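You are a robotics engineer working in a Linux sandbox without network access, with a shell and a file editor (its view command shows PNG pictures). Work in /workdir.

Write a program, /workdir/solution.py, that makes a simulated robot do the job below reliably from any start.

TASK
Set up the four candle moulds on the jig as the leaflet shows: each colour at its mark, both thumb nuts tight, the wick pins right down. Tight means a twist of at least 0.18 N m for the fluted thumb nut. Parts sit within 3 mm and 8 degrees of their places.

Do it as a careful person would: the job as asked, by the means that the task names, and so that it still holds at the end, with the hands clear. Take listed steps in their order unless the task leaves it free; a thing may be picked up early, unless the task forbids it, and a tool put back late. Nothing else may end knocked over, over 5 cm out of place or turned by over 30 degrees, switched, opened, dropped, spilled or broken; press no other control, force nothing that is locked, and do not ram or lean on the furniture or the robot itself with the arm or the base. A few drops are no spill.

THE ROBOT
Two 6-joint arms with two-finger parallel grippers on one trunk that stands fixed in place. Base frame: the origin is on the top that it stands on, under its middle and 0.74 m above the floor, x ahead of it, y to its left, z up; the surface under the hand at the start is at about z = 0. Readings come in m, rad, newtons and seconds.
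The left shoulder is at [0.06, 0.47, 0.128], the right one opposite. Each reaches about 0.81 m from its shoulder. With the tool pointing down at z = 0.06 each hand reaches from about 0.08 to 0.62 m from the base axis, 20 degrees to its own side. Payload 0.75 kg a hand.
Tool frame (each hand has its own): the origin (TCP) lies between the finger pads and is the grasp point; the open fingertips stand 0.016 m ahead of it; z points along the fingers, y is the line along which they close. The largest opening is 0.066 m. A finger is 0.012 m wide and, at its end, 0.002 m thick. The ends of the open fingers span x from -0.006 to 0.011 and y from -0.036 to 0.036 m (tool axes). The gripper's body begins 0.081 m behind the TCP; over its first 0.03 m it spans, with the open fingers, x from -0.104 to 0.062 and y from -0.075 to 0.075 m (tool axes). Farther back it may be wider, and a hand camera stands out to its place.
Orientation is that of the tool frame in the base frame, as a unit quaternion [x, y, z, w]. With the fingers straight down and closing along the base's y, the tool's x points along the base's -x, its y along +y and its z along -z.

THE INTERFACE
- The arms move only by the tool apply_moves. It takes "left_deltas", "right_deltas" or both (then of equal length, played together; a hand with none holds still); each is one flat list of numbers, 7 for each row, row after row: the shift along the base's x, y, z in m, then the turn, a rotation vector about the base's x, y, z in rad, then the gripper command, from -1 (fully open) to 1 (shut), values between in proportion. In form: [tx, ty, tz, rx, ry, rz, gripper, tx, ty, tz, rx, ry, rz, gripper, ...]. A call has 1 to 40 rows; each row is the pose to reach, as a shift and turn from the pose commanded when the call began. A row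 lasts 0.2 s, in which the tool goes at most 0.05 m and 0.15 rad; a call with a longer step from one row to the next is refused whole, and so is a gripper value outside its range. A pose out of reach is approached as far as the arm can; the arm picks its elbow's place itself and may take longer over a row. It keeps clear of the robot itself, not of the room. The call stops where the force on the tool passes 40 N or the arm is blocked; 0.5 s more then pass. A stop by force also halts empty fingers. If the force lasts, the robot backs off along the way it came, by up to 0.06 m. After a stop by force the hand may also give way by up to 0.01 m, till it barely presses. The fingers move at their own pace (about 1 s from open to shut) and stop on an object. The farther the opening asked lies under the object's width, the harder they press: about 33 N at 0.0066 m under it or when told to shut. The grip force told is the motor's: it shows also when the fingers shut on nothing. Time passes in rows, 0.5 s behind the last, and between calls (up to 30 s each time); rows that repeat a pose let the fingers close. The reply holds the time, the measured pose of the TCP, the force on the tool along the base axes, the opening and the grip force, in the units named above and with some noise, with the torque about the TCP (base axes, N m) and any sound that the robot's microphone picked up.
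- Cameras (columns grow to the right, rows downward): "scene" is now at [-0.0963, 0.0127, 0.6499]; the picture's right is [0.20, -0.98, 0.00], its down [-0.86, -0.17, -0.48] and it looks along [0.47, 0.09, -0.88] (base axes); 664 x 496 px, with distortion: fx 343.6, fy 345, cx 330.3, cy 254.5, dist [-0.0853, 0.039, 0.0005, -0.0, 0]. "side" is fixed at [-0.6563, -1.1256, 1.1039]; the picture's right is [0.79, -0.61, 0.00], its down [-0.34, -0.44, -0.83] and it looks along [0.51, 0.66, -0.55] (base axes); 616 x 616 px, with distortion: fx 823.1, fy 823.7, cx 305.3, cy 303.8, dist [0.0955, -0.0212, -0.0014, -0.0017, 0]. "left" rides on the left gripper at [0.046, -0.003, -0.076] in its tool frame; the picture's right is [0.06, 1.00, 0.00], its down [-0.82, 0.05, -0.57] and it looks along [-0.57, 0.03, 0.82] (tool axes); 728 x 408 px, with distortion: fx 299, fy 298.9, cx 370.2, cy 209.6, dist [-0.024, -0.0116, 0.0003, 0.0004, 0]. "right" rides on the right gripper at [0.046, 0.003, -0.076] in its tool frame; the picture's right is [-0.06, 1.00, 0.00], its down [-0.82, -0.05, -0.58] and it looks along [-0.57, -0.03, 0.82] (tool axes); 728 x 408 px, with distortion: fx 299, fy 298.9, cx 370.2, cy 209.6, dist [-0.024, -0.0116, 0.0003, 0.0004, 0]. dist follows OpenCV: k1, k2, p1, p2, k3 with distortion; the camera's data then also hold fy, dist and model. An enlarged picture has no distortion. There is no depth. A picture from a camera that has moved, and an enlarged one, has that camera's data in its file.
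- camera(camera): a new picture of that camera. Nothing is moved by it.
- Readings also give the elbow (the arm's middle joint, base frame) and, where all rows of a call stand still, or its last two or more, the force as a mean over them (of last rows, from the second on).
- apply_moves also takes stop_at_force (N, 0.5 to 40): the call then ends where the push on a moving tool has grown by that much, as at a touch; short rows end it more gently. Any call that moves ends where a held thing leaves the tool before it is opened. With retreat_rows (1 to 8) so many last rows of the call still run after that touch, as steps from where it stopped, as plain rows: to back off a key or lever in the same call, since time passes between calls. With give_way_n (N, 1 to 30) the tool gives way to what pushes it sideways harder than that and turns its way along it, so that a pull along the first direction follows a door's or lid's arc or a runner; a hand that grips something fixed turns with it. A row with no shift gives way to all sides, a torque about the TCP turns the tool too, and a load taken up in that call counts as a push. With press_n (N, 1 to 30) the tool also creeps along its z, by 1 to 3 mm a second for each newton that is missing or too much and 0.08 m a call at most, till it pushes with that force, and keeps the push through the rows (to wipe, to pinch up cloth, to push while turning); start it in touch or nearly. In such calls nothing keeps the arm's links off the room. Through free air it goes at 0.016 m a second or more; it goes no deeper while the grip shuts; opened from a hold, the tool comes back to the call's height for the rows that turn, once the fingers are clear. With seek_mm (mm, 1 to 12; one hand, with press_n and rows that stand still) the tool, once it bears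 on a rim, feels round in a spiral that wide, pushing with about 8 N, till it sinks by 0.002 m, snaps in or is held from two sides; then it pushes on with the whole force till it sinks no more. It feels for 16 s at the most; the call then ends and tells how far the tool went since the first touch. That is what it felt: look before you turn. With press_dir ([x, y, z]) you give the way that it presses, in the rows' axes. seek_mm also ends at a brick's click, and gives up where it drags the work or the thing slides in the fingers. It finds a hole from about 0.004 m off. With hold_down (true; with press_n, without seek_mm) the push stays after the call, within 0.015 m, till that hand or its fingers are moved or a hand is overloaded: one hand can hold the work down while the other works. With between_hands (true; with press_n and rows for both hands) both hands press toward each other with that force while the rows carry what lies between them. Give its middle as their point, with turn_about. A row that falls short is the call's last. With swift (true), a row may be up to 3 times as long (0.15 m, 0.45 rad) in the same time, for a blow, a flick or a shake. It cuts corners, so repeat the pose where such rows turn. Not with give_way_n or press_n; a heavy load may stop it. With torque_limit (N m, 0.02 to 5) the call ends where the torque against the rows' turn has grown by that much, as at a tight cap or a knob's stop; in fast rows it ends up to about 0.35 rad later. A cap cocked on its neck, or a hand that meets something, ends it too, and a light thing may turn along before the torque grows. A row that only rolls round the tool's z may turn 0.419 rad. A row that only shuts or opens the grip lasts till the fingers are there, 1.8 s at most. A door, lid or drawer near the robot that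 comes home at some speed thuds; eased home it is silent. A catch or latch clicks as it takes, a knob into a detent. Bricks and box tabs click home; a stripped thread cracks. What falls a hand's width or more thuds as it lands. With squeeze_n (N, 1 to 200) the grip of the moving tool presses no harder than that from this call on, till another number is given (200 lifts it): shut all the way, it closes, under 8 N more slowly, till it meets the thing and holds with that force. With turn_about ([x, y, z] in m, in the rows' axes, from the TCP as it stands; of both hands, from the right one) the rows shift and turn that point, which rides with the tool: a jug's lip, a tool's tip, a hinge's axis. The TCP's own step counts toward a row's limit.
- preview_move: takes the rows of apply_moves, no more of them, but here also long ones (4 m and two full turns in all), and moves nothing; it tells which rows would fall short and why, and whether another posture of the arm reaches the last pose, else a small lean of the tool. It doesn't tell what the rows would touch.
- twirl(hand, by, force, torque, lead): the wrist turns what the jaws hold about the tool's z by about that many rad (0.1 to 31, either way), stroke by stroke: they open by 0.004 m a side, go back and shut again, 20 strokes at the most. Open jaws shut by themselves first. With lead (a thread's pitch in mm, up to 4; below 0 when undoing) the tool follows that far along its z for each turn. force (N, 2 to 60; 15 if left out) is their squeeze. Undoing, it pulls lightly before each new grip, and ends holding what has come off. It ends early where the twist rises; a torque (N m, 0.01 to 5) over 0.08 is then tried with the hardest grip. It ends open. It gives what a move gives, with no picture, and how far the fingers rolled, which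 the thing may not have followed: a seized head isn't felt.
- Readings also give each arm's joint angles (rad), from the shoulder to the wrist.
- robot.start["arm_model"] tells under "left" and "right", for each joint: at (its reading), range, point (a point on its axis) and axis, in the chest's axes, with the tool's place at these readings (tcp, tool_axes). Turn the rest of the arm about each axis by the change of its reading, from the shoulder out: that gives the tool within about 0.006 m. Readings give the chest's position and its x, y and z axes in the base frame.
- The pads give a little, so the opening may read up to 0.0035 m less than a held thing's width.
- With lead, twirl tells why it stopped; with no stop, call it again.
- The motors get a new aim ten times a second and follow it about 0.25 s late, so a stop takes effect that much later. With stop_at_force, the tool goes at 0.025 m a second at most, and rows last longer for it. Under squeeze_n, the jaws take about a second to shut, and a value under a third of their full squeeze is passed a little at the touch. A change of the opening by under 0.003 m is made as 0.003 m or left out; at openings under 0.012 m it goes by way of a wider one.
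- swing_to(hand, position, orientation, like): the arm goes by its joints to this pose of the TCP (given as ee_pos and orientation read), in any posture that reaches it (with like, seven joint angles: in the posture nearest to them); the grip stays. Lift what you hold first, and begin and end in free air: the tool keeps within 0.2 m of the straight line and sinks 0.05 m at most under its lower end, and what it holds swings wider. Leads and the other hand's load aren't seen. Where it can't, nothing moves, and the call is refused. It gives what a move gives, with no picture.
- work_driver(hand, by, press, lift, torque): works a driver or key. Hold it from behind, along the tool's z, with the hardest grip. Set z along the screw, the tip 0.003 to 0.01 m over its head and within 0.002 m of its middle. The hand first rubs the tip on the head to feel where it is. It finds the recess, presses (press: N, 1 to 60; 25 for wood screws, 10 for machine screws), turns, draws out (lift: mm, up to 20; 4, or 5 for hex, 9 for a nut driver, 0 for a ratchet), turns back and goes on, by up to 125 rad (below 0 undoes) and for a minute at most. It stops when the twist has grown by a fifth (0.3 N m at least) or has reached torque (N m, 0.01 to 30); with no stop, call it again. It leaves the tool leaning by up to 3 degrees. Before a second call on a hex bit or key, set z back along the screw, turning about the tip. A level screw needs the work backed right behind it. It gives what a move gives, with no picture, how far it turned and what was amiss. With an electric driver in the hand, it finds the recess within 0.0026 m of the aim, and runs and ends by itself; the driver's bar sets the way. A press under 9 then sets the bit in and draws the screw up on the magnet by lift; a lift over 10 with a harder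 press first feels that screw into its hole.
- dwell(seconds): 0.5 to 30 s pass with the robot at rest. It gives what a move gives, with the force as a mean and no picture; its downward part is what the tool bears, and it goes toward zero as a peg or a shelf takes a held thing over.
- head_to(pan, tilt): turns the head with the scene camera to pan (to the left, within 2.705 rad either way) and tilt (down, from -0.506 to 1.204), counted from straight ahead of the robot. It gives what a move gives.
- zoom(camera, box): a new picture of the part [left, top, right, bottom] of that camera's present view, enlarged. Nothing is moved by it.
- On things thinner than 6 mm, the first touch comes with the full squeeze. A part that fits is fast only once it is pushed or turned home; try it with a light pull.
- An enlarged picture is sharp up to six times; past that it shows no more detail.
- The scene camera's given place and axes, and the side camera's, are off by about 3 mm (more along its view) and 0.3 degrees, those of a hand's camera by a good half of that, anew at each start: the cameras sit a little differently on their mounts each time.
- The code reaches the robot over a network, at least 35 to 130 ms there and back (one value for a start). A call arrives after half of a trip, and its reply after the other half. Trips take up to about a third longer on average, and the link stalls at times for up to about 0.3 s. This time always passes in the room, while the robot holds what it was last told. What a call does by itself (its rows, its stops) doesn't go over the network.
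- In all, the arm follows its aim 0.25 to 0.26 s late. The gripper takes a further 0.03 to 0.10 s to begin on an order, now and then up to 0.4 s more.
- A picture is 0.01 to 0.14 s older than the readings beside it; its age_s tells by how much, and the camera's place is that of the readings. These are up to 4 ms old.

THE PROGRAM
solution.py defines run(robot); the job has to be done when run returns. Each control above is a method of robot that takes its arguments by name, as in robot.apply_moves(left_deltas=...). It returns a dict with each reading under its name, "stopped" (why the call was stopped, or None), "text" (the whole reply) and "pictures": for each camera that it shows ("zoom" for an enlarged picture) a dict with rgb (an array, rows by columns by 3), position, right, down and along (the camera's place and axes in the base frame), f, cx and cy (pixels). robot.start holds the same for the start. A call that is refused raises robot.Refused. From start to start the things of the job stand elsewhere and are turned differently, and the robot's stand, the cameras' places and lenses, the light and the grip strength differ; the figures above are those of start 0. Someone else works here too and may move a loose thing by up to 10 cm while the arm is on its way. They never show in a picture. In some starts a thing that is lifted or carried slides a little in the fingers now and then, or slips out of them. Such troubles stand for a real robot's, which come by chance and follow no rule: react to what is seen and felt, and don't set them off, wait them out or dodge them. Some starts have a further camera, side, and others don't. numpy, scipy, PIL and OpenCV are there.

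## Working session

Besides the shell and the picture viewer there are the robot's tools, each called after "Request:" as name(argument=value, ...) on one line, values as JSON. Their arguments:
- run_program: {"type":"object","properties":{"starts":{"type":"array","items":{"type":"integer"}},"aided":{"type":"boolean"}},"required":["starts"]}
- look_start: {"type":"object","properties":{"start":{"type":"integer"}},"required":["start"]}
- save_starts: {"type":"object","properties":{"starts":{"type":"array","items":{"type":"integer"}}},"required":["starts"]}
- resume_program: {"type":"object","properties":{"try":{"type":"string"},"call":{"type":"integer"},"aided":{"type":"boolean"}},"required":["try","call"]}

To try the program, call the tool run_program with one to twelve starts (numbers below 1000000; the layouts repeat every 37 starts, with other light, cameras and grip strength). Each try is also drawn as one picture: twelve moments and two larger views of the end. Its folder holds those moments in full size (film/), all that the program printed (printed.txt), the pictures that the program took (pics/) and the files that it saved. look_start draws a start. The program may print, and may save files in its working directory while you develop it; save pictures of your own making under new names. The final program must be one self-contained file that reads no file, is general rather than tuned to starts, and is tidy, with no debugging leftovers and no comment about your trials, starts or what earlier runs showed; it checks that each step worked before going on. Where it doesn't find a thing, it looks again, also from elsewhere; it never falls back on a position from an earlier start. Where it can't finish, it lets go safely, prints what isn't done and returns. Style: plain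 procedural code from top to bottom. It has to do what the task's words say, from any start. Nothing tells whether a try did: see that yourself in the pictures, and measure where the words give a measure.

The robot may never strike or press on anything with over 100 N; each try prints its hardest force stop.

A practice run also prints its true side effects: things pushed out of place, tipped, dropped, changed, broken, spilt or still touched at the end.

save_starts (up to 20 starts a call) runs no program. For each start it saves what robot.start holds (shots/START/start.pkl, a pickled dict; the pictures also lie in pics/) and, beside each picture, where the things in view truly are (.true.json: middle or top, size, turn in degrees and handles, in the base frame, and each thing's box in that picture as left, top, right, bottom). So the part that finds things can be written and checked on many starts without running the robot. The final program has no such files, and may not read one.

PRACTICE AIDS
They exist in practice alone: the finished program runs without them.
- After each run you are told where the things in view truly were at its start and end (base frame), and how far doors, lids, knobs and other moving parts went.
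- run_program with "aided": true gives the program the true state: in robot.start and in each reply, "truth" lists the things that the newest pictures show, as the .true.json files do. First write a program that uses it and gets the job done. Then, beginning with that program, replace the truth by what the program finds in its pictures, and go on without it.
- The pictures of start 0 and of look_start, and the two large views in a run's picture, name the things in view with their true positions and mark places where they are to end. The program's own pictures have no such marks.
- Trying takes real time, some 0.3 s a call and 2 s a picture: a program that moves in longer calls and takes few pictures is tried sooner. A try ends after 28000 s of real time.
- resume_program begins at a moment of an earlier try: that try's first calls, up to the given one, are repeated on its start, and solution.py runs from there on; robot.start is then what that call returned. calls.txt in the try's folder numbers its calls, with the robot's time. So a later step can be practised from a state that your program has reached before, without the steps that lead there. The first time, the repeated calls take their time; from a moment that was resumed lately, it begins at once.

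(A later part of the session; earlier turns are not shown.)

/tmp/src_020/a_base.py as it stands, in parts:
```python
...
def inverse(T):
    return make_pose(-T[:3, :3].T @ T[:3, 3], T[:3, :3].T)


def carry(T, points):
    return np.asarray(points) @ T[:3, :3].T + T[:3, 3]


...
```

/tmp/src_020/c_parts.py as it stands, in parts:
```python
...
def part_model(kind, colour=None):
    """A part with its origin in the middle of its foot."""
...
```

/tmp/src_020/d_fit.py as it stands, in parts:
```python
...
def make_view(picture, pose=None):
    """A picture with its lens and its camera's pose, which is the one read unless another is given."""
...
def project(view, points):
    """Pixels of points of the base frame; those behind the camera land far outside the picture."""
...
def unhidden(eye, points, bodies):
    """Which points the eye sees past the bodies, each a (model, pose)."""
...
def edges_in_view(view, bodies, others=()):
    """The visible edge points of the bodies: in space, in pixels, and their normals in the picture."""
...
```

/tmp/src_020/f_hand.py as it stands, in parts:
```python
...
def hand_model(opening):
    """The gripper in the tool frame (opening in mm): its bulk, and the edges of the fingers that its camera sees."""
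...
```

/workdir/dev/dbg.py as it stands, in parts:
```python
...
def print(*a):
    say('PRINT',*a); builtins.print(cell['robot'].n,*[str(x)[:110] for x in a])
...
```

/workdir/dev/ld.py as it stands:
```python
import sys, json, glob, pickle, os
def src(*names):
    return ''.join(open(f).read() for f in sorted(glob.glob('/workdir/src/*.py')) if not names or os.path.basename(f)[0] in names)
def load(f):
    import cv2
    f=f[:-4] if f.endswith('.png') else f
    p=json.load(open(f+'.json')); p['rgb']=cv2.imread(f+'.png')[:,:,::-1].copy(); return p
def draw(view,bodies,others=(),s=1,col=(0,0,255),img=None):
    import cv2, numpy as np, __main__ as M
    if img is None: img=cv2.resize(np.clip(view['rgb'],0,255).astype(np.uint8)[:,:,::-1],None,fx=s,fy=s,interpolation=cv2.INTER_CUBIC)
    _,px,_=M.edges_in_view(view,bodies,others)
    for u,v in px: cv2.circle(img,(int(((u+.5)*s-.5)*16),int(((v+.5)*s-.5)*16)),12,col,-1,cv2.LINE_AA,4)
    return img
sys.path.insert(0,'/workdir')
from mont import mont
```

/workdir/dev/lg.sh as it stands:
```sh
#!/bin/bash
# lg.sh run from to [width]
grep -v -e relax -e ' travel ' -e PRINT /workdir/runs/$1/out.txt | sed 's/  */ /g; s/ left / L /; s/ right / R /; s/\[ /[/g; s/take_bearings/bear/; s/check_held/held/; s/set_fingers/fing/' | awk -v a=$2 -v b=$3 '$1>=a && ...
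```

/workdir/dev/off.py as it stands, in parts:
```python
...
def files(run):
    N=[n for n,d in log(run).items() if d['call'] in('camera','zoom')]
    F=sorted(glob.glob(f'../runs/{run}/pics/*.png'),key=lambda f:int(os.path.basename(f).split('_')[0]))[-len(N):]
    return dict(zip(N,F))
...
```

```bash
cd /workdir/dev; python3 v1.py 020_start1 735 738 745 749 752 759 762 764 768; python3 - <<'E'
import pickle,glob,re
for run in sorted(glob.glob('../runs/020_*')):
    L=open(run+'/out.txt').read().split('\n'); cur=None; out=[]
    for i,l in enumerate(L):
        if '=====' in l: cur=l.split('=====')[1].split('->')[0].split()[-1]
        if ' enter ' in l and cur in('nut',):
            la=[x for x in L[:i] if 'look_ahead' in x][-1]; g=L[i-1]
            f=lambda s,k:[float(v) for v in re.search(k+r' \[([^\]]+)\]',s).group(1).replace(',',' ').split()]
            try: print(run[-8:],l.split()[0],'before',f(la,'held off')[:2],'moved',f(g,'moved'),'off',f(g,'off')[:3],'F',f(g,'F'),l.split()[-1], [x.split()[-1] for x in L[i+1:i+8] if 'push_home' in x], [f(x,'held off')[:5] for x in L[i+1:i+8] if 'look_ahead' in x][:1])
            except Exception as e: print(l,e)
E
```

```text
0_start1 736 before [1.15, -0.4] moved [-1.93, 2.44, -18.2] off [-0.81, 1.97, 0.61] F [2.0, 2.4, 10.9] True ['False'] [[-0.93, -1.36, 14.51, -20.17, 0.23]]
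0_start1 746 before [1.22, 1.12] moved [0.02, 2.39, -11.9] off [1.29, 3.53, 6.14] F [4.9, 5.5, 10.6] False [] [[-0.38, -3.23, 31.62, -19.47, 1.35]]
0_start1 750 before [-0.38, -3.23] moved [0.01, -1.7, -18.19] off [-0.86, -0.51, 3.19] F [6.3, 5.2, 2.9] True ['False'] [[-0.66, -2.71, 12.16, -15.02, -1.07]]
0_start1 760 before [-0.43, -0.23] moved [0.13, 2.38, -13.57] off [0.48, 2.19, 3.89] F [-0.4, 0.1, 7.3] True ['False'] [[-0.91, -6.07, 15.09, -54.66, -0.96]]
0_start1 1269 before [1.21, -0.22] moved [-0.43, 0.51, -16.44] off [0.83, 0.07, 3.15] F [8.0, -11.2, 4.7] True ['True'] [[-0.39, -0.77, 3.44, -0.62, -0.13]]
_start10 496 before [-0.07, -0.27] moved [0.23, -0.18, -18.11] off [0.05, -0.46, 0.25] F [-0.3, -1.8, 5.2] True ['True'] [[-0.47, 0.1, 7.21, 0.6, -1.05]]
_start10 661 before [0.04, 0.02] moved [0.69, 0.24, -19.39] off [0.83, 0.12, -1.11] F [3.0, -0.4, 9.4] True ['True'] [[0.55, 0.45, 8.52, -0.55, 0.69]]
_start12 524 before [0.16, 0.17] moved [-0.89, -0.61, -19.59] off [-0.64, -0.42, -1.64] F [1.0, 0.2, 8.4] True ['True'] [[-0.84, -0.93, 7.72, 0.26, -0.06]]
_start12 676 before [0.63, -0.91] moved [-1.42, 2.01, -19.71] off [-0.83, 1.04, -1.6] F [0.5, 1.9, 8.8] True ['True'] [[-0.99, 1.05, 7.83, 0.16, 0.24]]
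_start15 569 before [0.62, 0.2] moved [-1.7, -0.7, -16.79] off [-1.01, -0.42, 0.63] F [8.1, 14.9, 1.3] True ['True'] [[-0.78, 0.55, 4.29, 0.05, 0.25]]
_start17 515 before [-0.72, -0.36] moved [0.9, 0.31, -16.9] off [0.17, -0.14, 0.32] F [1.3, -0.2, 4.0] True ['True'] [[-0.22, -0.94, 7.97, 0.06, 0.75]]
_start17 650 before [0.68, 0.66] moved [-0.48, -0.59, -21.16] off [0.15, -0.12, -1.73] F [3.6, 3.4, 10.2] True ['True'] [[0.31, 0.33, 8.22, 0.38, 0.33]]
_start18 531 before [1.07, -0.33] moved [0.84, 1.83, -9.77] off [1.91, 1.44, 7.62] F [-1.2, -4.2, 6.6] False [] [[0.8, -0.46, 29.87, -2.14, 0.83]]
_start18 535 before [0.8, -0.46] moved [-1.98, 0.07, -17.41] off [-0.85, 0.38, 2.57] F [7.4, 18.6, 3.1] True ['True'] [[-0.92, 0.16, 8.57, 0.1, -0.02]]
_start18 665 before [0.29, -0.3] moved [-0.46, -0.08, -17.22] off [-0.22, -0.24, 0.41] F [-0.6, 1.2, 5.2] True ['True'] [[-0.57, -0.53, 7.76, -0.03, -0.11]]
_start19 518 before [0.17, 1.34] moved [-0.88, -0.24, -18.07] off [-0.6, 1.11, 0.05] F [1.0, 2.4, 5.4] True ['False'] [[-0.73, -0.89, 13.07, -11.65, 0.75]]
_start19 528 before [-0.84, -1.0] moved [0.36, 0.71, -16.27] off [-0.47, -0.21, 0.78] F [-0.8, 0.4, 5.6] True ['True'] [[-0.89, -0.54, 8.34, 0.17, -0.2]]
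_start19 668 before [1.37, -0.82] moved [-0.01, -0.26, -7.91] off [1.41, -0.93, 9.23] F [9.2, 16.9, 7.5] False [] [[0.08, -0.51, 25.35, -0.0, 0.37]]
_start19 672 before [0.08, -0.51] moved [-0.57, 1.12, -16.99] off [-0.38, 0.62, -1.63] F [6.4, 12.7, 11.0] True ['True'] [[-0.44, 1.0, 8.39, 0.29, -0.29]]
0_start3 516 before [0.87, 0.98] moved [-1.2, -0.71, -18.2] off [-0.08, 0.12, -1.29] F [5.0, 11.9, 3.5] True ['True'] [[-0.58, 0.78, 7.42, 0.46, -0.26]]
0_start3 645 before [-0.33, -1.13] moved [0.12, 1.06, -18.29] off [-0.35, 0.02, -1.21] F [0.6, 1.7, 4.7] True ['True'] [[-0.81, -0.2, 7.18, 0.68, -0.24]]
0_start6 481 before [0.45, 1.11] moved [-0.58, -0.44, -16.94] off [-0.11, 0.46, 1.16] F [-1.0, 0.7, 4.8] True ['True'] [[-0.77, 1.38, 8.67, -0.43, 0.13]]
0_start6 607 before [1.57, -1.09] moved [-0.47, -1.21, -13.63] off [0.96, -2.34, 4.05] F [8.2, -8.3, 14.9] True ['False'] [[1.89, -2.26, 17.33, -0.23, 0.28]]
0_start6 613 before [-0.94, 0.03] moved [0.77, -0.17, -18.79] off [-0.12, -0.01, 0.23] F [0.6, 0.0, 4.2] True ['True'] [[-0.27, -0.0, 8.17, 0.18, 0.88]]
0_start9 480 before [0.83, 0.06] moved [-1.08, 0.17, -18.71] off [-0.26, 0.2, -0.85] F [1.4, 2.7, 5.7] True ['True'] [[-0.43, 0.14, 7.84, 0.05, -0.31]]
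0_start9 609 before [0.14, -0.2] moved [-0.66, 0.31, -17.94] off [-0.54, 0.05, -0.49] F [1.1, -0.1, 6.4] True ['True'] [[-0.82, -0.97, 7.92, -0.05, 0.08]]
```

View /workdir/pics/a.png

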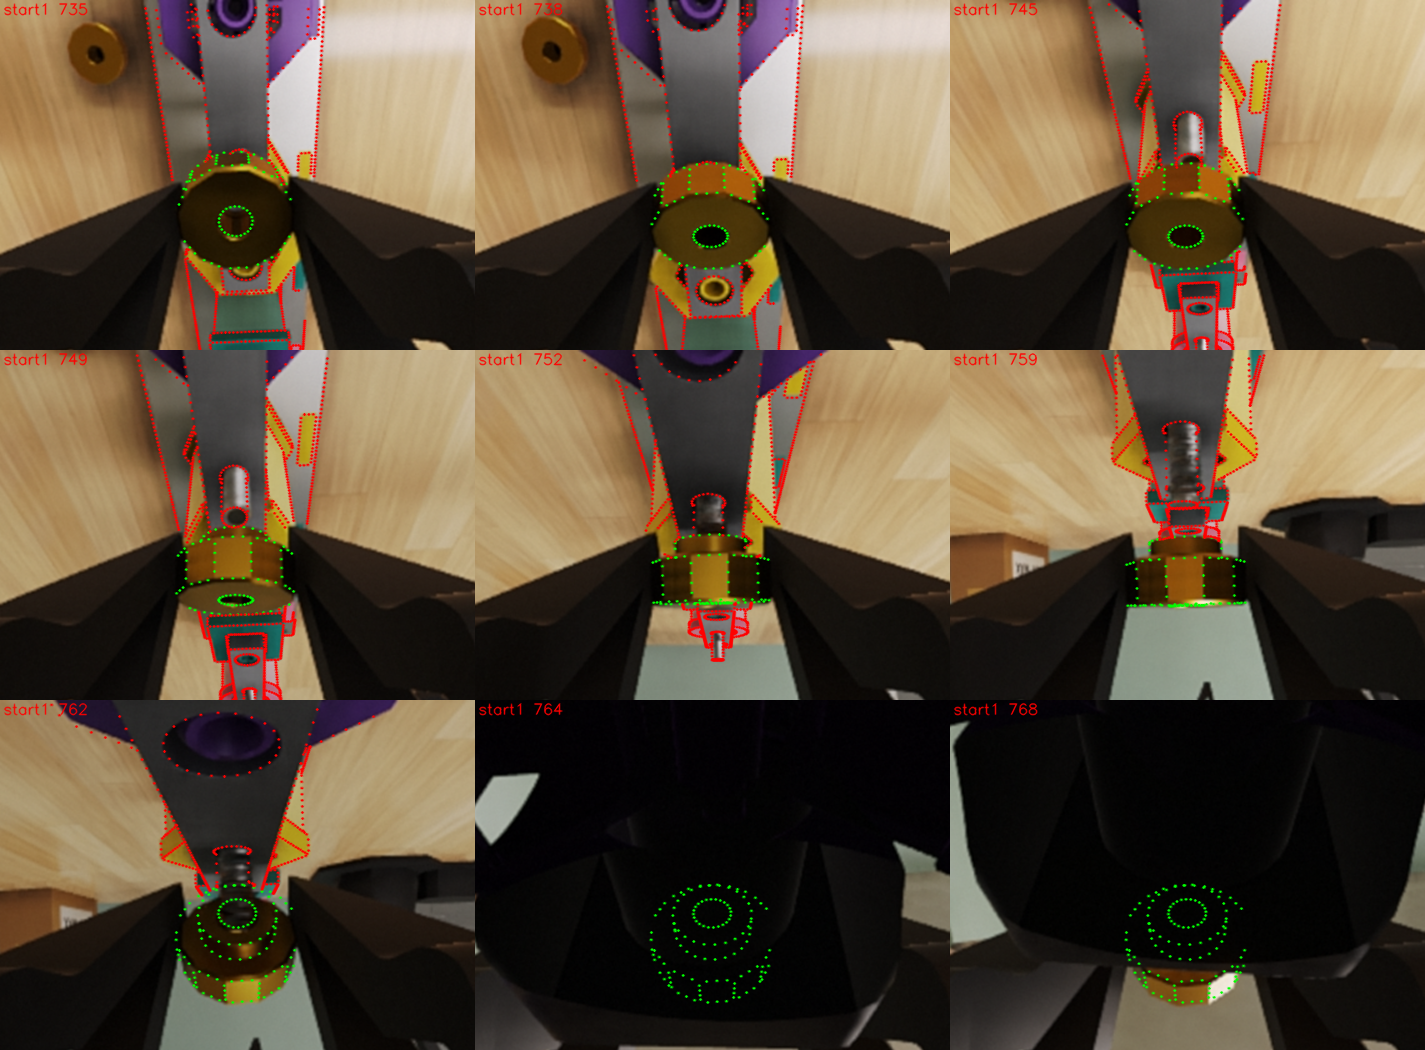

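```bash
cd /workdir/dev; bash lg.sh 020_start15 679 776 170 | grep -v -e bear -e fit_held; cat h1.py; COLS=4 W=360 python3 h1.py 020_start15:553 020_start15:722 020_start15:770 020_start15:807
```

```text
679 893 measure R nut 0.79/1 arm [0.0 0.0 -0.0 -0.0 0. 0. ] part [290.2 -90.5 112.4] -0.7 0.8
679 893 sits True
679 893 ===== nut -> table R 39.66 tilt -43.7 cant -0.2 head 145.4 40.8 at [521.9 -204.0 19.3] to [120.4 -50.4 13.2]
682 900 measure R nut 0.80/1 arm [0.2 0.3 0.5 -0.2 0.0 0.0] part [522.7 -204.2 18.3] -118.3 179.2
683 902 glide R moved [21.59 -13.3 -26.6] off [0.1 -0.9 -0.6 -0.0 0.3 -0.2] F [-8.2, -8.2, 3.0] w 40.6
684 902 measure R nut 0.83/1 arm [0.1 -0.0 0.2 -0.0 -0.0 0. ] part [522.2 -204.1 17.7] -93.9 178.6
685 903 glide R moved [12.07 -8.5 -16.6] off [0.3 -0.6 -0.5 0.0 -0.0 -0.3] F [0.6, 2.2, 4.0] w 40.6
687 905 fing R 0.00 w 28.5 N 17.4 moved [-0.0 -0.4 -0.1 0.0 0.1 -0.1]
689 906 held R 0.71/1 change [-0.4 -0.2 1.3 0.1 0.1 0.4] foot [8.3 -0.2 5.9] axis [-39.6 -0.3 41.3]
692 914 held R 0.77/1 change [-0.3 -0.1 0.5 0.2 0.7 -1.4] foot [7.9 -0.3 6.4] axis [-39.0 0.4 41.9]
692 914 look_ahead R nut held off [-169.94 38.4 62.5 -62.1 -49.2 12.4]
693 916 bring_over 11.17 tool [120.7 -51.1 23.4] tilt 58.2 head 135.8 q [1.0 0.4 2.0 1.3 1.0 -2.2]
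694 916 held R 0.69/31 change [1.2 0.1 -1.5 -0.4 -2.1 -0.6] foot [9.1 -0.1 4.9] axis [-40.6 1.2 40.3]
695 918 glide R moved [-2.48 0.7 -21.5] off [1.9 0.2 3.5 0.7 -0.1 -0.0] F [1.1, -3.8, 10.5] w 28.5
697 920 fing R 41.50 w 41.6 N 0.0 moved [-0.0 -0.4 -0.3 -0.0 -0.1 0.1]
715 941 look_down_on [119.32 -37.0 5. ] ('right', array([213.3, -203.5, 243.5]))
721 956 look_down_on [117.34 -36.8 11. ] ('left', array([212.0, 125.0, 250.9]))
722 956 fit_anyhow nut 0.83 point [117.3 -36.8 11. ] [115.8 -39.4 14.0] lean 92.2 low -1.2
722 956 examine nut [119.32 -37.0 5. ] [115.8 -39.4 15.3 ] lean 92.2 low -0.0
722 956 hunt nut False [115.81 -39.4 15.3 ] lean 92.2 low -0.0
722 956 ===== nut -> table L 24.21 tilt -20.1 cant 4.9 head 135.3 40.8 at [121.2 -45.1 15.6] to [118.2 41.8 5.2]
725 968 measure L nut 0.97/1 arm [1.1 0.3 1.7 0.2 0.2 0.0] part [121.3 -44.6 16.8] 50.3 89.0
726 969 glide L moved [7.59 -13.7 -28.9] off [4.0 -1.5 -2.1 -0.5 -0.3 -0.0] F [-1.2, 12.5, 0.0] w 40.6
727 969 measure L nut 0.87/1 arm [-0.0 0.0 0.2 0.0 0.0 0. ] part [121.6 -44.9 16.8] 50.7 89.4
728 971 glide L moved [0.87 -8.7 -22.4] off [1. -3.2 -0.1 -0.8 -0.3 -0.0] F [-0.9, 11.2, 0.4] w 40.6
729 972 glide L moved [-0.16 3.6 7.7 ] off [2.3 -2.3 -1.9 -0.2 -0.2 0.2] F [1.7, -13.5, -4.0] w 40.6
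730 973 glide L moved [-1.12 -1.3 -10.9 ] off [-0.2 -0.9 -3.3 -0.2 -0.1 -0.3] F [-0.8, 5.5, 1.4] w 40.6
731 973 glide L moved [-0.38 2.8 10.7] off [0.8 -0.8 -2.1 -0.0 -0.3 -0.2] F [-0.1, 1.7, -6.8] w 40.6
732 974 glide L moved [1.33 -5.8 -5.3] off [0.6 -3.9 1.9 -0.4 -0.2 0.0] F [-0.6, 12.7, 1.8] w 40.6
733 975 glide L moved [-0.94 2.7 9.7 ] off [1.2 -3.9 2.1 -0.4 -0.1 -0.2] F [1.8, -13.0, -3.8] w 40.6
734 976 glide L moved [2.82 0.1 -12.5] off [2.5 -1.1 -0.8 -0.2 -0.4 0.0] F [-0.6, -3.2, 4.0] w 40.6
736 978 fing L 0.00 w 28.5 N 18.1 moved [3.6 -0.9 0.5 -0.3 -0.4 -0.0]
738 979 held L 0.75/2 change [0.8 0.0 1.9 -0.0 2.4 -0.3] foot [6.6 0.0 15.5] axis [-54.9 0.3 -16.3]
741 984 held L 0.71/1 change [0.3 -0.0 -0.6 -0.3 0.0 -0.4] foot [6.9 0.0 14.9] axis [-54.9 0.6 -16.3 ]
741 984 look_ahead L nut held off [-169.71 -35.3 67.7 -26.1 -29.3 -13.5]
742 986 bring_over 4.40 tool [121.4 38.6 21.5 ] tilt 38.4 head 134.5 q [-1.2 0.7 1.1 -0.3 1.8 2.6]
743 986 held L 0.71/1 change [0.0 0.0 -0.0 -0.1 -0.0 -0.0] foot [6.9 0.0 14.8] axis [-54.9 0.6 -16.3]
744 988 glide L moved [3.83 1.8 -21.2] off [1.9 -1.2 2.5 -0.9 0.0 -0.0] F [-1.2, 4.8, 7.0] w 28.5
746 990 fing L 41.50 w 41.3 N 0.0 moved [0.6 -1.2 -1.0 -0.7 0.0 -0.2]
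765 1014 look_down_on [125.32 43.9 5. ] ('left', array([127.9, 237.7, 248.3]))
769 1021 look_down_on [125.32 43.9 5. ] ('left', array([319.5, 43.7, 255.7]))
770 1021 fit_anyhow nut 0.60 point [125.3 43.9 5. ] [126.2 42.5 7.5] lean 0.9 low -0.5
770 1021 examine nut [125.32 43.9 5. ] [126.2 42.5 7.9 ] lean 0.0 low -0.2
770 1021 hunt nut False [126.28 42.5 7.9 ] lean 0.0 low -0.2
770 1021 ===== nut -> L nut left 0.11 tilt -0.0 cant 0.0 head -72.7 40.8 at [126.2 42.5 0. ] to [290.2 75.9 111. ]
773 1032 measure L nut 0.92/1 arm [0.6 0.4 1.1 -0.0 -0.1 0.0] part [124.9 43.0 0.6] -162.7 0.1
774 1033 glide L moved [-0.8 1.88 -35.8] off [1.2 1.3 1.3 1.0 0.1 -0.1 ] F [1.7, -3.4, 4.6] w 40.6
775 1033 measure L nut 0.00/1 arm [-0.0 0.0 -0.0 0. -0. 0. ] part [124.9 43.0 0.6] -162.7 0.1
775 1033 TROUBLE Trouble('the nut is not where it was')
# overlays of fit_anyhow: run:call ...   (REFIT=1 fits again)
exec(open("off.py").read())
import time
def anyv(run,n):
    cell.clear(); state(run,n); d=pickle.load(open(f'../runs/{run}/any_{n}.pkl','rb'))
    d['views']=[dict(v,rgb=cv2.imdecode(v['jpg'],1)[:,:,::-1].astype(np.float32),cache={}) for v in d['views']]
    d['part']=parts[d['index']] if 'index' in d else max([p for p in parts if (p['kind'],p['colour'])==(d['kind'],d['colour'])],key=lambda p:p['hunts']); lose(d['part'])
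    return d
if __name__=='__main__' and sys.argv[0].endswith('h1.py'):
    ims=[]
    for a in sys.argv[1:]:
        run,_,n=a.partition(':')
        for n in [int(n)] if n else [int(f.split('_')[-1][:-4]) for f in sorted(glob.glob(f'../runs/{run}/any_*.pkl'),key=lambda f:int(f.split('_')[-1][:-4]))]:
            d=anyv(run,n); r=d['res']
            if os.environ.get('REFIT'): t=time.time(); r=fit_anyhow(d['part'],d['views'],d['point']); print(run,n,d['part']['name'],'%.2f -> %.2f'%(d['res'][0],r[0]),'%.1fs'%(time.time()-t),'lean %.0f -> %.0f'%(lean_of(d['res'][1])/DEG,lean_of(r[1])/DEG),(middle_of(d['part']['model'],r[1])-middle_of(d['part']['model'],d['res'][1]))*1000)
            for v in d['views']:
                im=draw(v,[(d['part']['model'],r[1])],near(all_bodies(),d['point'],.15))[:,160:568].copy(); cv2.putText(im,f'{run[9:]}:{n} {r[0]:.2f} {lean_of(r[1])/DEG:.0f}',(3,20),0,0.7,(255,0,0),2,cv2.LINE_AA); ims.append(im)
    mont(ims,'../pics/a.png',int(os.environ.get('COLS',6)),int(os.environ.get('W',300)))
```

```bash
cd /workdir/dev; cp ../pics/a.png ../pics/b.png; FULL=1 python3 v1.py 020_start15 773 775 954 956; python3 - <<'E'
import cv2,numpy as np
a=cv2.imread('../pics/a.png');b=cv2.imread('../pics/b.png');w=max(a.shape[1],b.shape[1])
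p=lambda x:np.pad(x,((0,0),(0,w-x.shape[1]),(0,0)))
cv2.imwrite('../pics/a.png',np.vstack([p(b),p(a)]))
E
```

```text
(no output)
```

View /workdir/pics/a.png

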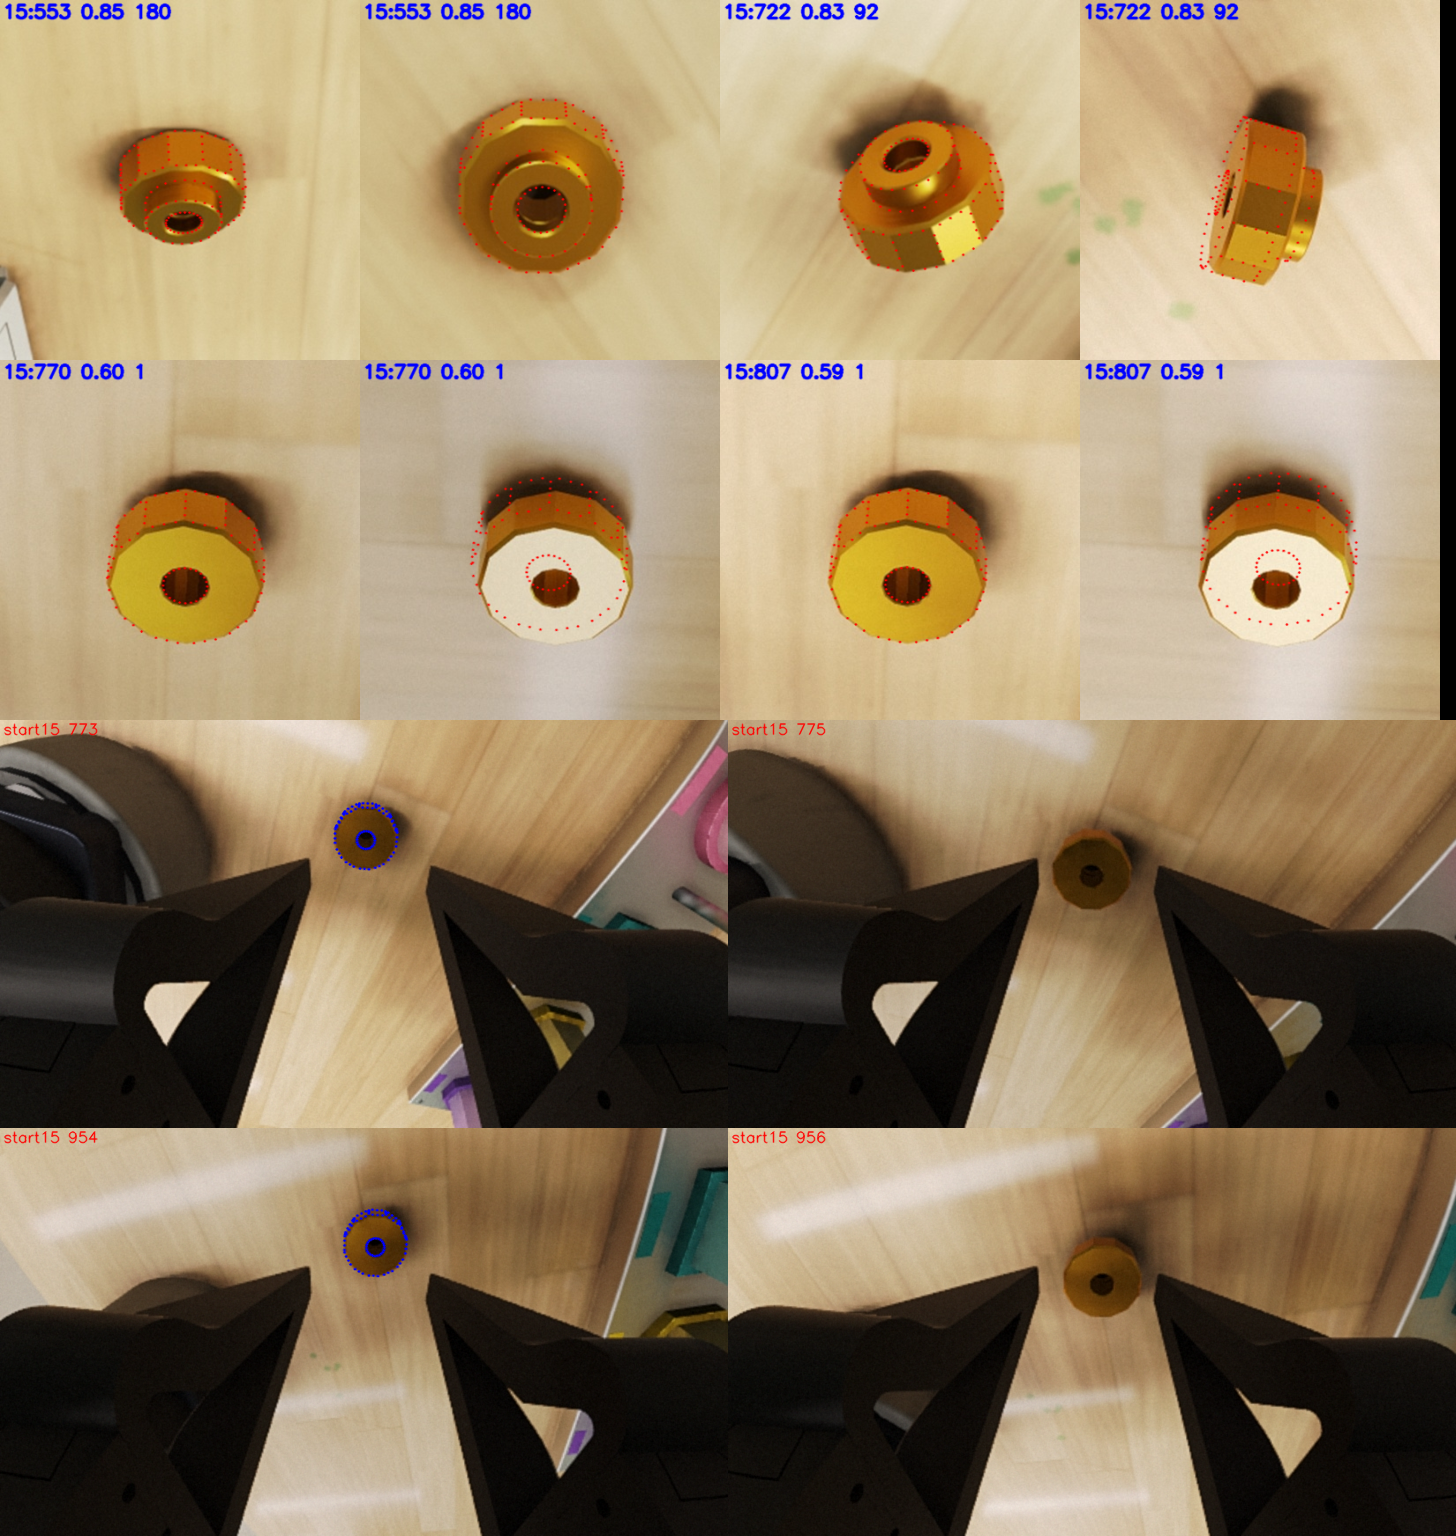

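```bash
cd /workdir/dev; cat ../src/g_find.py ../src/b_model.py; cat > s2.py <<'E'
exec(open("off.py").read())
for run,n in (('020_start15',775),('020_start15',956),('020_start1',1231)):
    for f in pickle.load(open(f'../runs/{run}/fits.pkl','rb')):
        if f['n'] in(n,n-2): print(run,f['n'],f['tag'],f['bodies'][0][0],f['bodies'][0][1][:3,3]*1000,f['pose'][:3,3]*1000,f['width'])
    print(files(run)[n],files(run)[n-2])
E
python3 s2.py; bash lg.sh 020_start1 1225 1232
```

```text
# ---------------------------------------------------------------- finding things in a picture

JIG = jig_model()
HUE = {"bar": "iron", "nut": "brass", "pin": "black"}
SPAN = {"seal": 54 * MM, "tube": 48 * MM, "cap": 48 * MM, "bar": 26 * MM, "nut": 30 * MM, "pin": 18 * MM, "jig": 90 * MM}


def ramp(x, zero, one):
    return np.clip((x - zero) / (one - zero), 0, 1)


def wood_of(view):
    """The table's colour in a picture (logarithms), which all other colours are measured from."""
    c = np.log(view["rgb"][::4, ::4].reshape(-1, 3) + 12)
    red, blue = c[:, 0] - c[:, 1], c[:, 2] - c[:, 1]
    wooden = (red > 0) & (red < 0.3) & (blue < -0.13) & (blue > -0.6) & (c[:, 1] > 4.6)
    return np.median(c[wooden], 0) if wooden.sum() > 100 else np.log([222, 200, 156])


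def likeness(view, hue):
    """For each pixel, how well it has one of the kit's colours (0 to 1)."""
    if "tint" not in view["cache"]:
        c = np.log(cv2.GaussianBlur(view["rgb"], (0, 0), 0.8) + 12) - np.float32(view.setdefault("wood", wood_of(view)))
        view["cache"]["tint"] = c[..., 0] - c[..., 1], c[..., 2] - c[..., 1], c.mean(2)
    red, blue, light = view["cache"]["tint"]
    if hue == "pink":
        return ramp(blue, 0.05, 0.15) * ramp(red, -0.01, 0.05) * ramp(blue - 1.2 * red, 0.3, 0.18) * ramp(light, -1.5, -1.1)
    if hue == "purple":
        return ramp(blue - 1.2 * red, 0.1, 0.22) * ramp(red, -0.01, 0.05) * ramp(light, -1.5, -1.1)
    if hue == "teal":
        return ramp(red, -0.11, -0.18) * ramp(blue, -0.08, 0.02)
    if hue == "deep teal":
        return ramp(red, -0.25, -0.45) * ramp(blue, -0.15, 0.0)
    if hue == "yellow":
        return ramp(-blue - 2 * red, 0.03, 0.15) * ramp(blue, -0.03, -0.1)
    if hue == "brass":
        return ramp(blue, -0.3, -0.5) * ramp(red, 0.1, 0.2)
    if hue == "steel":
        return ramp(blue, 0.04, 0.14) * ramp(np.abs(red + 0.42 * blue), 0.14, 0.08) * ramp(light, -1.4, -1.1)
    if hue == "iron":
        return likeness(view, "steel") * ramp(light, -0.1, -0.3)
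    if hue == "black":
        return ramp(light, -0.6, -0.9) * ramp(blue, -0.25, -0.1) * ramp(np.abs(red), 0.3, 0.2)
    return ramp(np.abs(red - 0.02), 0.16, 0.1) * ramp(blue, 0.15, 0.1) * ramp(blue, -0.4, -0.3)


def colour_map(view, hue):
    """Where a picture has a colour, leaving out the dark things that reach in from its border: those are the robot."""
    if "robot" not in view["cache"]:
        dark = (likeness(view, "black") + likeness(view, "iron") > 0.3).astype(np.uint8)
        labels = cv2.connectedComponents(cv2.morphologyEx(dark, cv2.MORPH_CLOSE, np.ones((3, 3))))[1]
        view["cache"]["robot"] = np.isin(labels, np.r_[labels[0], labels[-1], labels[:, 0], labels[:, -1]]) & (labels > 0)
    return likeness(view, hue) * ~(view["cache"]["robot"] & (hue in ("black", "iron")))


def level_map(view, image, centre, radius, z, cell_size):
    """An image laid on the level z around a centre, and the place of each of its cells."""
    steps = np.arange(-radius, radius + cell_size / 2, cell_size)
    grid = np.stack(np.meshgrid(centre[0] + steps, centre[1] + steps, [z], indexing="ij"), -1)[:, :, 0]
    pixels = project(view, grid)
    return sample(image, pixels) * in_frame(view, pixels, 0), grid


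def in_the_open(points):
    """Which points lie before the big things at the back of the table."""
    feet = cell.get("big things", np.zeros((0, 3)))
    feet = feet[feet[:, 2] == 0]
    front = np.full(400, np.inf)
    np.minimum.at(front, np.rint(feet[:, 1] / 0.01).astype(int) + 200, feet[:, 0])
    return points[:, 0] < front[np.rint(np.clip(points[:, 1], -1.9, 1.9) / 0.01).astype(int) + 200] - 5 * MM


def likely_places(view, image, span, centre, radius, z, count, others=()):
    """The middles of the best patches of a size in an image of likeness, leaving out those that the other bodies make."""
    flat, grid = level_map(view, image, centre, radius + span, z, 3 * MM)
    eye = view["pose"][:3, 3]
    behind = eye + (grid[flat > 0.1] - eye) * (eye[2] + 2 * MM) / (eye[2] - z)
    flat[flat > 0.1] *= unhidden(eye, behind, others) & in_the_open(grid[flat > 0.1])
    size = span / (3 * MM)
    contrast = cv2.GaussianBlur(flat, (0, 0), 0.4 * size) - 0.8 * cv2.GaussianBlur(flat, (0, 0), 0.9 * size)
    peaks = (contrast >= cv2.dilate(contrast, np.ones((int(size / 2) | 1,) * 2))) & (contrast > 0.03)
    peaks &= length(grid[..., :2] - centre[:2]) < radius
    return grid[peaks][np.argsort(-contrast[peaks])[:count]]


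def close_up(camera, view, point, radius):
    """An enlarged picture of what lies around a point in a camera's present view."""
    size = np.array(view["rgb"].shape[1::-1])
    half = size * np.clip(radius * view["f"][0] / carry(inverse(view["pose"]), point)[2] / size[1], 1 / 12, 0.49)
    middle = np.clip(project(view, point), half, size - half)
    picture = cell["robot"].zoom(camera=camera, box=np.r_[middle - half, middle + half].astype(int).tolist())["pictures"]["zoom"]
    return dict(make_view(picture, view["pose"]), wood=view.setdefault("wood", wood_of(view)))


def patch_of(view, point, radius, grain=MM):
    """The part of a picture around a point, resampled so that a pixel there is about one grain."""
    scale = carry(inverse(view["pose"]), point)[2] / view["f"][0] / grain
    half = int(radius / grain)
    offset = half - scale * project(view, point)
    source = view["rgb"] if scale > 0.6 else cv2.blur(view["rgb"], (int(1 / scale + 0.5),) * 2)
    rgb = cv2.warpAffine(source, np.c_[np.eye(2) * scale, offset], (2 * half + 1,) * 2, borderMode=cv2.BORDER_REPLICATE)
    return dict(view, rgb=rgb, f=view["f"] * scale, centre=view["centre"] * scale + offset, cache={},
                wood=view.setdefault("wood", wood_of(view)))


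def covered(view, bodies, stride=2):
    """Which pixels of a picture the bodies cover."""
    height, width = view["rgb"].shape[:2]
    pixels = np.stack(np.meshgrid(np.arange(0, width, stride), np.arange(0, height, stride)), -1)
    hidden = ~unhidden(view["pose"][:3, 3], onto_level(view, pixels, -2 * MM), bodies).reshape(pixels.shape[:2])
    return cv2.warpAffine(hidden.astype(np.float32), np.eye(2, 3) * stride, (width, height), borderMode=cv2.BORDER_REPLICATE)


def colour_stencil(view, model, pose, free=1.0):
    """Weights that are positive on a body's image and negative on a seam around it; of a pin, only the head is black."""
    inside = covered(view, [(dict(model, solids=model["solids"][:1]) if model["black"] else model, pose)])
    seam = (cv2.dilate(inside, np.ones((11, 11))) - cv2.dilate(inside, np.ones((3, 3)))) * free
    return inside * free / max((inside * free).sum(), 0.4 * inside.sum(), 1) - 0.6 * seam / max(seam.sum(), 1)


def slid_onto(patch, hue, model, pose, z, reach):
    """The body shifted over the level z to where its colour and its edges match best, and how well they do."""
    _, pixels, normals = edges_in_view(patch, [(model, pose)])
    stencil = np.zeros(patch["rgb"].shape, np.float32)
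    stencil[..., 0] = colour_stencil(patch, model, pose)
    doubled = np.c_[normals[:, 0] ** 2 - normals[:, 1] ** 2, 2 * normals[:, 0] * normals[:, 1]]
    np.add.at(stencil[..., 1:], tuple(np.rint(pixels[:, ::-1]).astype(int).T), 1.5 * doubled / max(len(pixels), 20))
    image = np.dstack([likeness(patch, hue), edge_energy(patch, 1.3)]).astype(np.float32)
    score = cv2.matchTemplate(image, stencil[reach:-reach, reach:-reach], cv2.TM_CCORR)
    shift = np.array(np.unravel_index(score.argmax(), score.shape))[::-1] - reach
    middle = np.array(patch["rgb"].shape[:2]) // 2
    a, b = onto_level(patch, [middle, middle + shift], z)
    return score.max(), shifted(pose, b - a)


def middle_of(model, pose):
    return carry(pose, (model["points"].min(0) + model["points"].max(0)) / 2)


def radius_of(model):
    return length(np.ptp(model["points"], axis=0)) / 2


def colour_match(view, hue, model, pose, others):
    """How well a body's image has its colour and its surroundings have not, where other bodies do not hide them."""
    middle, radius = middle_of(model, pose), radius_of(model)
    patch, eye = patch_of(view, middle, radius + 10 * MM, max(MM, radius / 60)), view["pose"][:3, 3]
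    nearer = [(m, p) for m, p in others if length(p[:3, 3] - eye) < length(pose[:3, 3] - eye) and m is not JIG]
    return float((likeness(patch, hue) * colour_stencil(patch, model, pose, 1 - covered(patch, nearer, 3))).sum())


def spot(view, kind, hue, model, stances, centre, radius, others=(), loose=(1.5 * MM, 0.5 * DEG), count=6):
    """The places within a radius where a thing may be, in one of the stances, as (score, pose), best first.

    loose tells how far its height and its lean may differ from the stance's.
    """
    z = np.mean([middle_of(model, stance)[2] for stance in stances])
    grain = max(MM, radius_of(model) / 70)
    guesses, found = [], []
    for place in [np.r_[centre[:2], z], *likely_places(view, colour_map(view, hue), SPAN[kind], centre, radius, z, count, others)]:
        reach = int((8 * MM + 0.35 * radius_of(model)) / grain)
        patch = patch_of(view, place, radius_of(model) + (reach + 5) * grain, grain)
        starts = [shifted(stance, (place - middle_of(model, stance)) * [1, 1, 0]) for stance in stances]
        guesses.append(max((slid_onto(patch, hue, model, pose, z, reach) for pose in starts), key=lambda guess: guess[0]))
    for rough, pose in sorted(guesses, key=lambda guess: -guess[0]):
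        middle = middle_of(model, pose)
        if rough > 0.35 and len(found) < 5 and all(length(middle_of(model, other) - middle) > 4 * MM for _, other in found):
            coarse = 2.5 * grain * view["f"][0] / length(middle - view["pose"][:3, 3])
            motion, share, _ = fit_edges([view], [(model, pose)], [4 * MM, 4 * MM, loose[0], loose[1], loose[1], 8 * DEG], others,
                                         middle, (max(4, 1.5 * coarse), max(3, coarse), 3, 2, 2))
            found.append((share * max(colour_match(view, hue, model, motion @ pose, others), 0) ** 0.5, motion @ pose))
    return sorted(found, key=lambda fit: -fit[0])


def period_of(part):
    """The least turn about its axis that leaves a part the same; nothing for a round one."""
    sides = {"bar": 2, "nut": 12, "pin": 0}.get(part["kind"], SIDES.get(part["colour"]))
    return 2 * np.pi / sides if sides else 0.0


def like(part, pose, model_pose):
    """Of the poses in which a part looks the same as in this one, that which is nearest to the model pose."""
    turn, period = yaw_of(inverse(pose) @ model_pose), period_of(part)
    return spun(pose, turn - wrap(turn, period) if period else turn)


def flipped(part, pose):
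    """The part upside down in the same space."""
    return pose @ make_pose([0, 0, HEIGHT[part["kind"]] * MM], np.diag([1.0, -1, -1]))


def lowest_of(part, pose):
    return carry(pose, part["model"]["points"])[:, 2].min() - 0.4 * MM


def resting(part, pose, point):
    """The pose shifted so that the part rests on a level with its middle over a point of that level."""
    return shifted(pose, point - np.r_[middle_of(part["model"], pose)[:2], lowest_of(part, pose)])


def turned_stances(stance, period, step):
    return [make_pose([0, 0, 0], rot_z(yaw)) @ stance for yaw in np.linspace(0, period, max(1, round(period / step)), False)]


def upright_stances(part):
    """A part standing on the table."""
    return turned_stances(np.eye(4), period_of(part), (9 if part["kind"] == "bar" else 15) * DEG)


def lying_stances(part):
    """A tube on its side."""
    return turned_stances(make_pose([0, 0, (BORE[part["colour"]] + 3.3) * MM], rot_y(90 * DEG)), np.pi, 12 * DEG)


def new_part(kind, colour=None):
    return {"kind": kind, "colour": colour, "name": f"{colour} {kind}" if colour else kind, "model": part_model(kind, colour),
            "hue": "deep teal" if colour == "teal" and kind != "tube" else HUE.get(kind, colour),
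            "pose": None, "last seen": None, "seat": None, "stopovers": 0, "mishaps": 0, "hunts": 0}


def spot_part(view, part, stances, centre, radius, others=(), **options):
    return spot(view, part["kind"], part["hue"], part["model"], stances, centre, radius, others, **options)


def largest_patch(mask):
    labels = cv2.connectedComponents(mask.astype(np.uint8), connectivity=4)[1]
    return labels == np.bincount(labels[labels > 0], minlength=1).argmax()


def big_things(view, beyond):
    """Points on the leaflet, the box, the tins and the wall: the feet of all that is large and not table."""
    strange = (1 - likeness(view, "wood")) * (1 - likeness(view, "black"))
    flat, grid = level_map(view, strange, np.array([beyond + 0.1, 0.1]), 0.9, 0.0, 4 * MM)
    table = largest_patch(cv2.morphologyEx((flat < 0.5).astype(np.uint8), cv2.MORPH_OPEN, np.ones((3, 3))))
    mask = largest_patch(cv2.morphologyEx((~table).astype(np.uint8), cv2.MORPH_OPEN, np.ones((23, 23))) * (grid[..., 0] > beyond))
    feet = grid[(np.cumsum(mask, 0) == 1) & mask][::2]
    return np.vstack([feet + [0.15 * z, 0, z] for z in np.arange(0.0, 0.26, 0.015)])


# ---------------------------------------------------------------- wire models (built in mm, kept in m)

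def new_model():
    return {"points": np.zeros((0, 3)), "tangents": np.zeros((0, 3)), "barrels": [], "solids": [], "black": False}


def add_line(model, a, b, count=None):
    a, b = np.array(a, float), np.array(b, float)
    count = count or max(2, int(length(b - a) / 2.17))
    s = (np.arange(count)[:, None] + 0.75) / (count + 0.5)
    model["points"] = np.vstack([model["points"], (a + s * (b - a)) * MM])
    model["tangents"] = np.vstack([model["tangents"], np.tile((b - a) / length(b - a), (count, 1))])


def corners(sides, half, z, at=(0, 0)):
    """Corners of a rectangle (half is a pair) or of a regular polygon that has a flat toward x."""
    if np.ndim(half):
        xy = np.array([[1, 1], [-1, 1], [-1, -1], [1, -1]]) * np.array(half, float)
    else:
        a = (np.arange(sides) + 0.5) * 2 * np.pi / sides
        xy = np.c_[np.cos(a), np.sin(a)] * half / np.cos(np.pi / sides)
    return np.c_[xy + at, np.full(len(xy), float(z))]


def add_rim(model, sides, half, z, at=(0, 0)):
    """A level outline; no sides means a circle."""
    if sides:
        c = corners(sides, half, z, at)
        for a, b in zip(c, np.roll(c, -1, 0)):
            add_line(model, a, b)
        return
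    count = 56 if half > 10.2 else 24
    a = np.arange(count) * 2 * np.pi / count
    ring = np.c_[at[0] + half * np.cos(a), at[1] + half * np.sin(a), np.full(count, z)]
    model["points"] = np.vstack([model["points"], ring * MM])
    model["tangents"] = np.vstack([model["tangents"], np.c_[-np.sin(a), np.cos(a), 0 * a]])


def add_flanks(model, sides, half, z0, z1, at=(0, 0)):
    """The upright edges of a prism, or the two outlines of a cylinder."""
    if not sides:
        model["barrels"].append(np.array([at[0], at[1], half, z0, z1]) * MM)
        return
    for a, b in zip(corners(sides, half, z0, at), corners(sides, half, z1, at)):
        add_line(model, a, b)


def walls(sides, half, at, grow):
    """The upright planes of a prism as rows (normal, offset), moved outward by grow."""
    count = sides or 24
    a = np.arange(count) * 2 * np.pi / count
    normals = np.c_[np.cos(a), np.sin(a), 0 * a]
    reach = np.tile(half, 2) if np.ndim(half) else half * (1 if sides or grow > 0 else np.cos(np.pi / count))
    return np.c_[normals, (reach + grow + normals[:, :2] @ at) * MM]


def add_solid(model, sides, half, z0, z1, at=(0, 0), bore=0, bore_sides=None):
    """A prism that hides what lies behind it."""
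    planes = np.vstack([walls(sides, half, at, -0.1), [0, 0, 1, (z1 - 0.1) * MM], [0, 0, -1, -(z0 + 0.1) * MM]])
    hole = walls(sides if bore_sides is None else bore_sides, bore, at, 0.1) if bore else None
    model["solids"].append((planes, hole))


def add_prism(model, sides, half, z0, z1, at=(0, 0), bore=0):
    add_solid(model, sides, half, z0, z1, at, bore)
    add_flanks(model, sides, half, z0, z1, at)
    for z in (z0, z1):
        add_rim(model, sides, half, z, at)
        if bore:
            add_rim(model, sides, bore, z, at)


def add_model(model, other, pose):
    """Joins another model to this one, at a pose that keeps it upright."""
    def moved(planes):
        normals = planes[:, :3] @ pose[:3, :3].T
        return np.c_[normals, planes[:, 3] + normals @ pose[:3, 3]]

    model["points"] = np.vstack([model["points"], carry(pose, other["points"])])
    model["tangents"] = np.vstack([model["tangents"], other["tangents"] @ pose[:3, :3].T])
    model["barrels"] += [np.r_[carry(pose, [x, y, 0])[:2], r, z0, z1] for x, y, r, z0, z1 in other["barrels"]]
    model["solids"] += [(moved(planes), None if hole is None else moved(hole)) for planes, hole in other["solids"]]


020_start15 773 meas ('nut', None) [124.97  43.04   0.68] [111.73  84.51 155.2 ] 0.0406
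020_start15 775 meas ('nut', None) [124.97  43.04   0.68] [110.58  86.28 119.35] 0.0406
../runs/020_start15/pics/823_left.png ../runs/020_start15/pics/821_left.png
020_start15 954 meas ('nut', None) [125.33  42.75   0.7 ] [130.13  88.97 154.39] 0.0406
020_start15 956 meas ('nut', None) [125.33  42.75   0.7 ] [132.21  91.12 118.6 ] 0.0406
../runs/020_start15/pics/1007_left.png ../runs/020_start15/pics/1005_left.png
020_start1 1231 meas ('nut', None) [52.38 74.68  0.  ] [ 24.92  40.23 150.08] 0.041
020_start1 1231 meas ('nut', None) [52.38 74.68  0.  ] [ 25.57  40.21 151.33] 0.041
020_start1 1231 meas ('nut', None) [52.38 74.68  0.  ] [ 25.57  40.21 151.33] 0.041
1225 1824 fit_anyhow nut 0.88 point [370.3 -116.1 17. ] [360.2 -115.2 9.7] lean 1.6 low 1.5
1225 1824 examine nut [379.23 -118.2 5. ] [360.2 -115.2 7.9 ] lean 0.0 low -0.2
1225 1824 hunt nut False [360.27 -115.2 7.9 ] lean 0.0 low -0.2
1225 1824 ===== nut -> L nut left 0.43 tilt -0.0 cant 0.0 head 46.3 40.8 at [52.3 74.6 0. ] to [286.1 78.7 111. ]
1231 1842 measure L nut 0.49/1 arm [0.8 -0.1 1.2 -0. -0.0 -0.1] part [52.3 74.6 0. ] -43.6 0.0
1231 1842 measure L nut 0.52/1 arm [0. -0. 0. -0. -0. -0.] part [52.3 74.6 0. ] -43.6 0.0
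1231 1842 measure L nut 0.47/1 arm [0. -0. 0. -0. -0. -0.] part [52.3 74.6 0. ] -43.6 0.0
1231 1842 TROUBLE Trouble('the nut is not where it was')Traceback (most recent call last):
  File "/workdir/dev/s2.py", line 5, in <module>
    print(files(run)[n],files(run)[n-2])
                        ~~~~~~~~~~^^^^^
KeyError: 1229
```

```bash
cd /workdir/dev; cat > s2.py <<'E'
exec(open("off.py").read())
run='020_start15'
for f in pickle.load(open(f'../runs/{run}/fits.pkl','rb')):
    if f['n'] in(773,775):
        m=part_model('nut'); T=f['bodies'][0][1]; H=(hand_model(round(f['width']*1000)),f['others'][0][1])
        v=make_view(load(files(run)[f['n']]),f['pose'])
        print(np.linalg.det(T[:3,:3]),len(edges_in_view(v,[(m,T)])[0]),len(edges_in_view(v,[(m,T)],[H])[0]))
        P=carry(T,m['points'])
        print([int((~unhidden(f['pose'][:3,3],P,[(dict(solids=[s]),H[1])])).sum()) for s in H[0]['solids']], carry(inverse(H[1]),f['pose'][:3,3])*1000, carry(inverse(H[1]),T[:3,3])*1000)
        print(project(v,T[:3,3]),v['f'],v['centre'],v['dist'])
E
python3 s2.py; FULL=1 python3 v1.py 020_start1 1231 1250 1252
```

```text
0.9999999999999999 99 99
[0, 0, 0, 0, 0, 0] [ 47.48  -2.22 -78.94] [ 1.35 -1.74 74.82]
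[365.91 110.29] [299.  298.9] [370.2 209.6] [-0.02 -0.01  0.    0.    0.  ]
0.9999999999999999 99 0
[0, 0, 0, 216, 0, 0] [ 47.46  -2.16 -79.01] [-0.11 -1.65 38.87]
[364.75 139.81] [299.  298.9] [370.2 209.6] [-0.02 -0.01  0.    0.    0.  ]Traceback (most recent call last):
  File "/workdir/dev/v1.py", line 25, in <module>
    else: ims.append(pic(run,int(a),None if full else (180,0,560,280),1 if full else 1.25))
                     ~~~^^^^^^^^^^^^^^^^^^^^^^^^^^^^^^^^^^^^^^^^^^^^^^^^^^^^^^^^^^^^^^^^^^
  File "/workdir/dev/v1.py", line 14, in pic
    p=load(file_of(run,n)); img=None
           ~~~~~~~^^^^^^^
  File "/workdir/dev/v1.py", line 11, in file_of
    def file_of(run,n): return files(run)[n]
                               ~~~~~~~~~~^^^
KeyError: 1252
```

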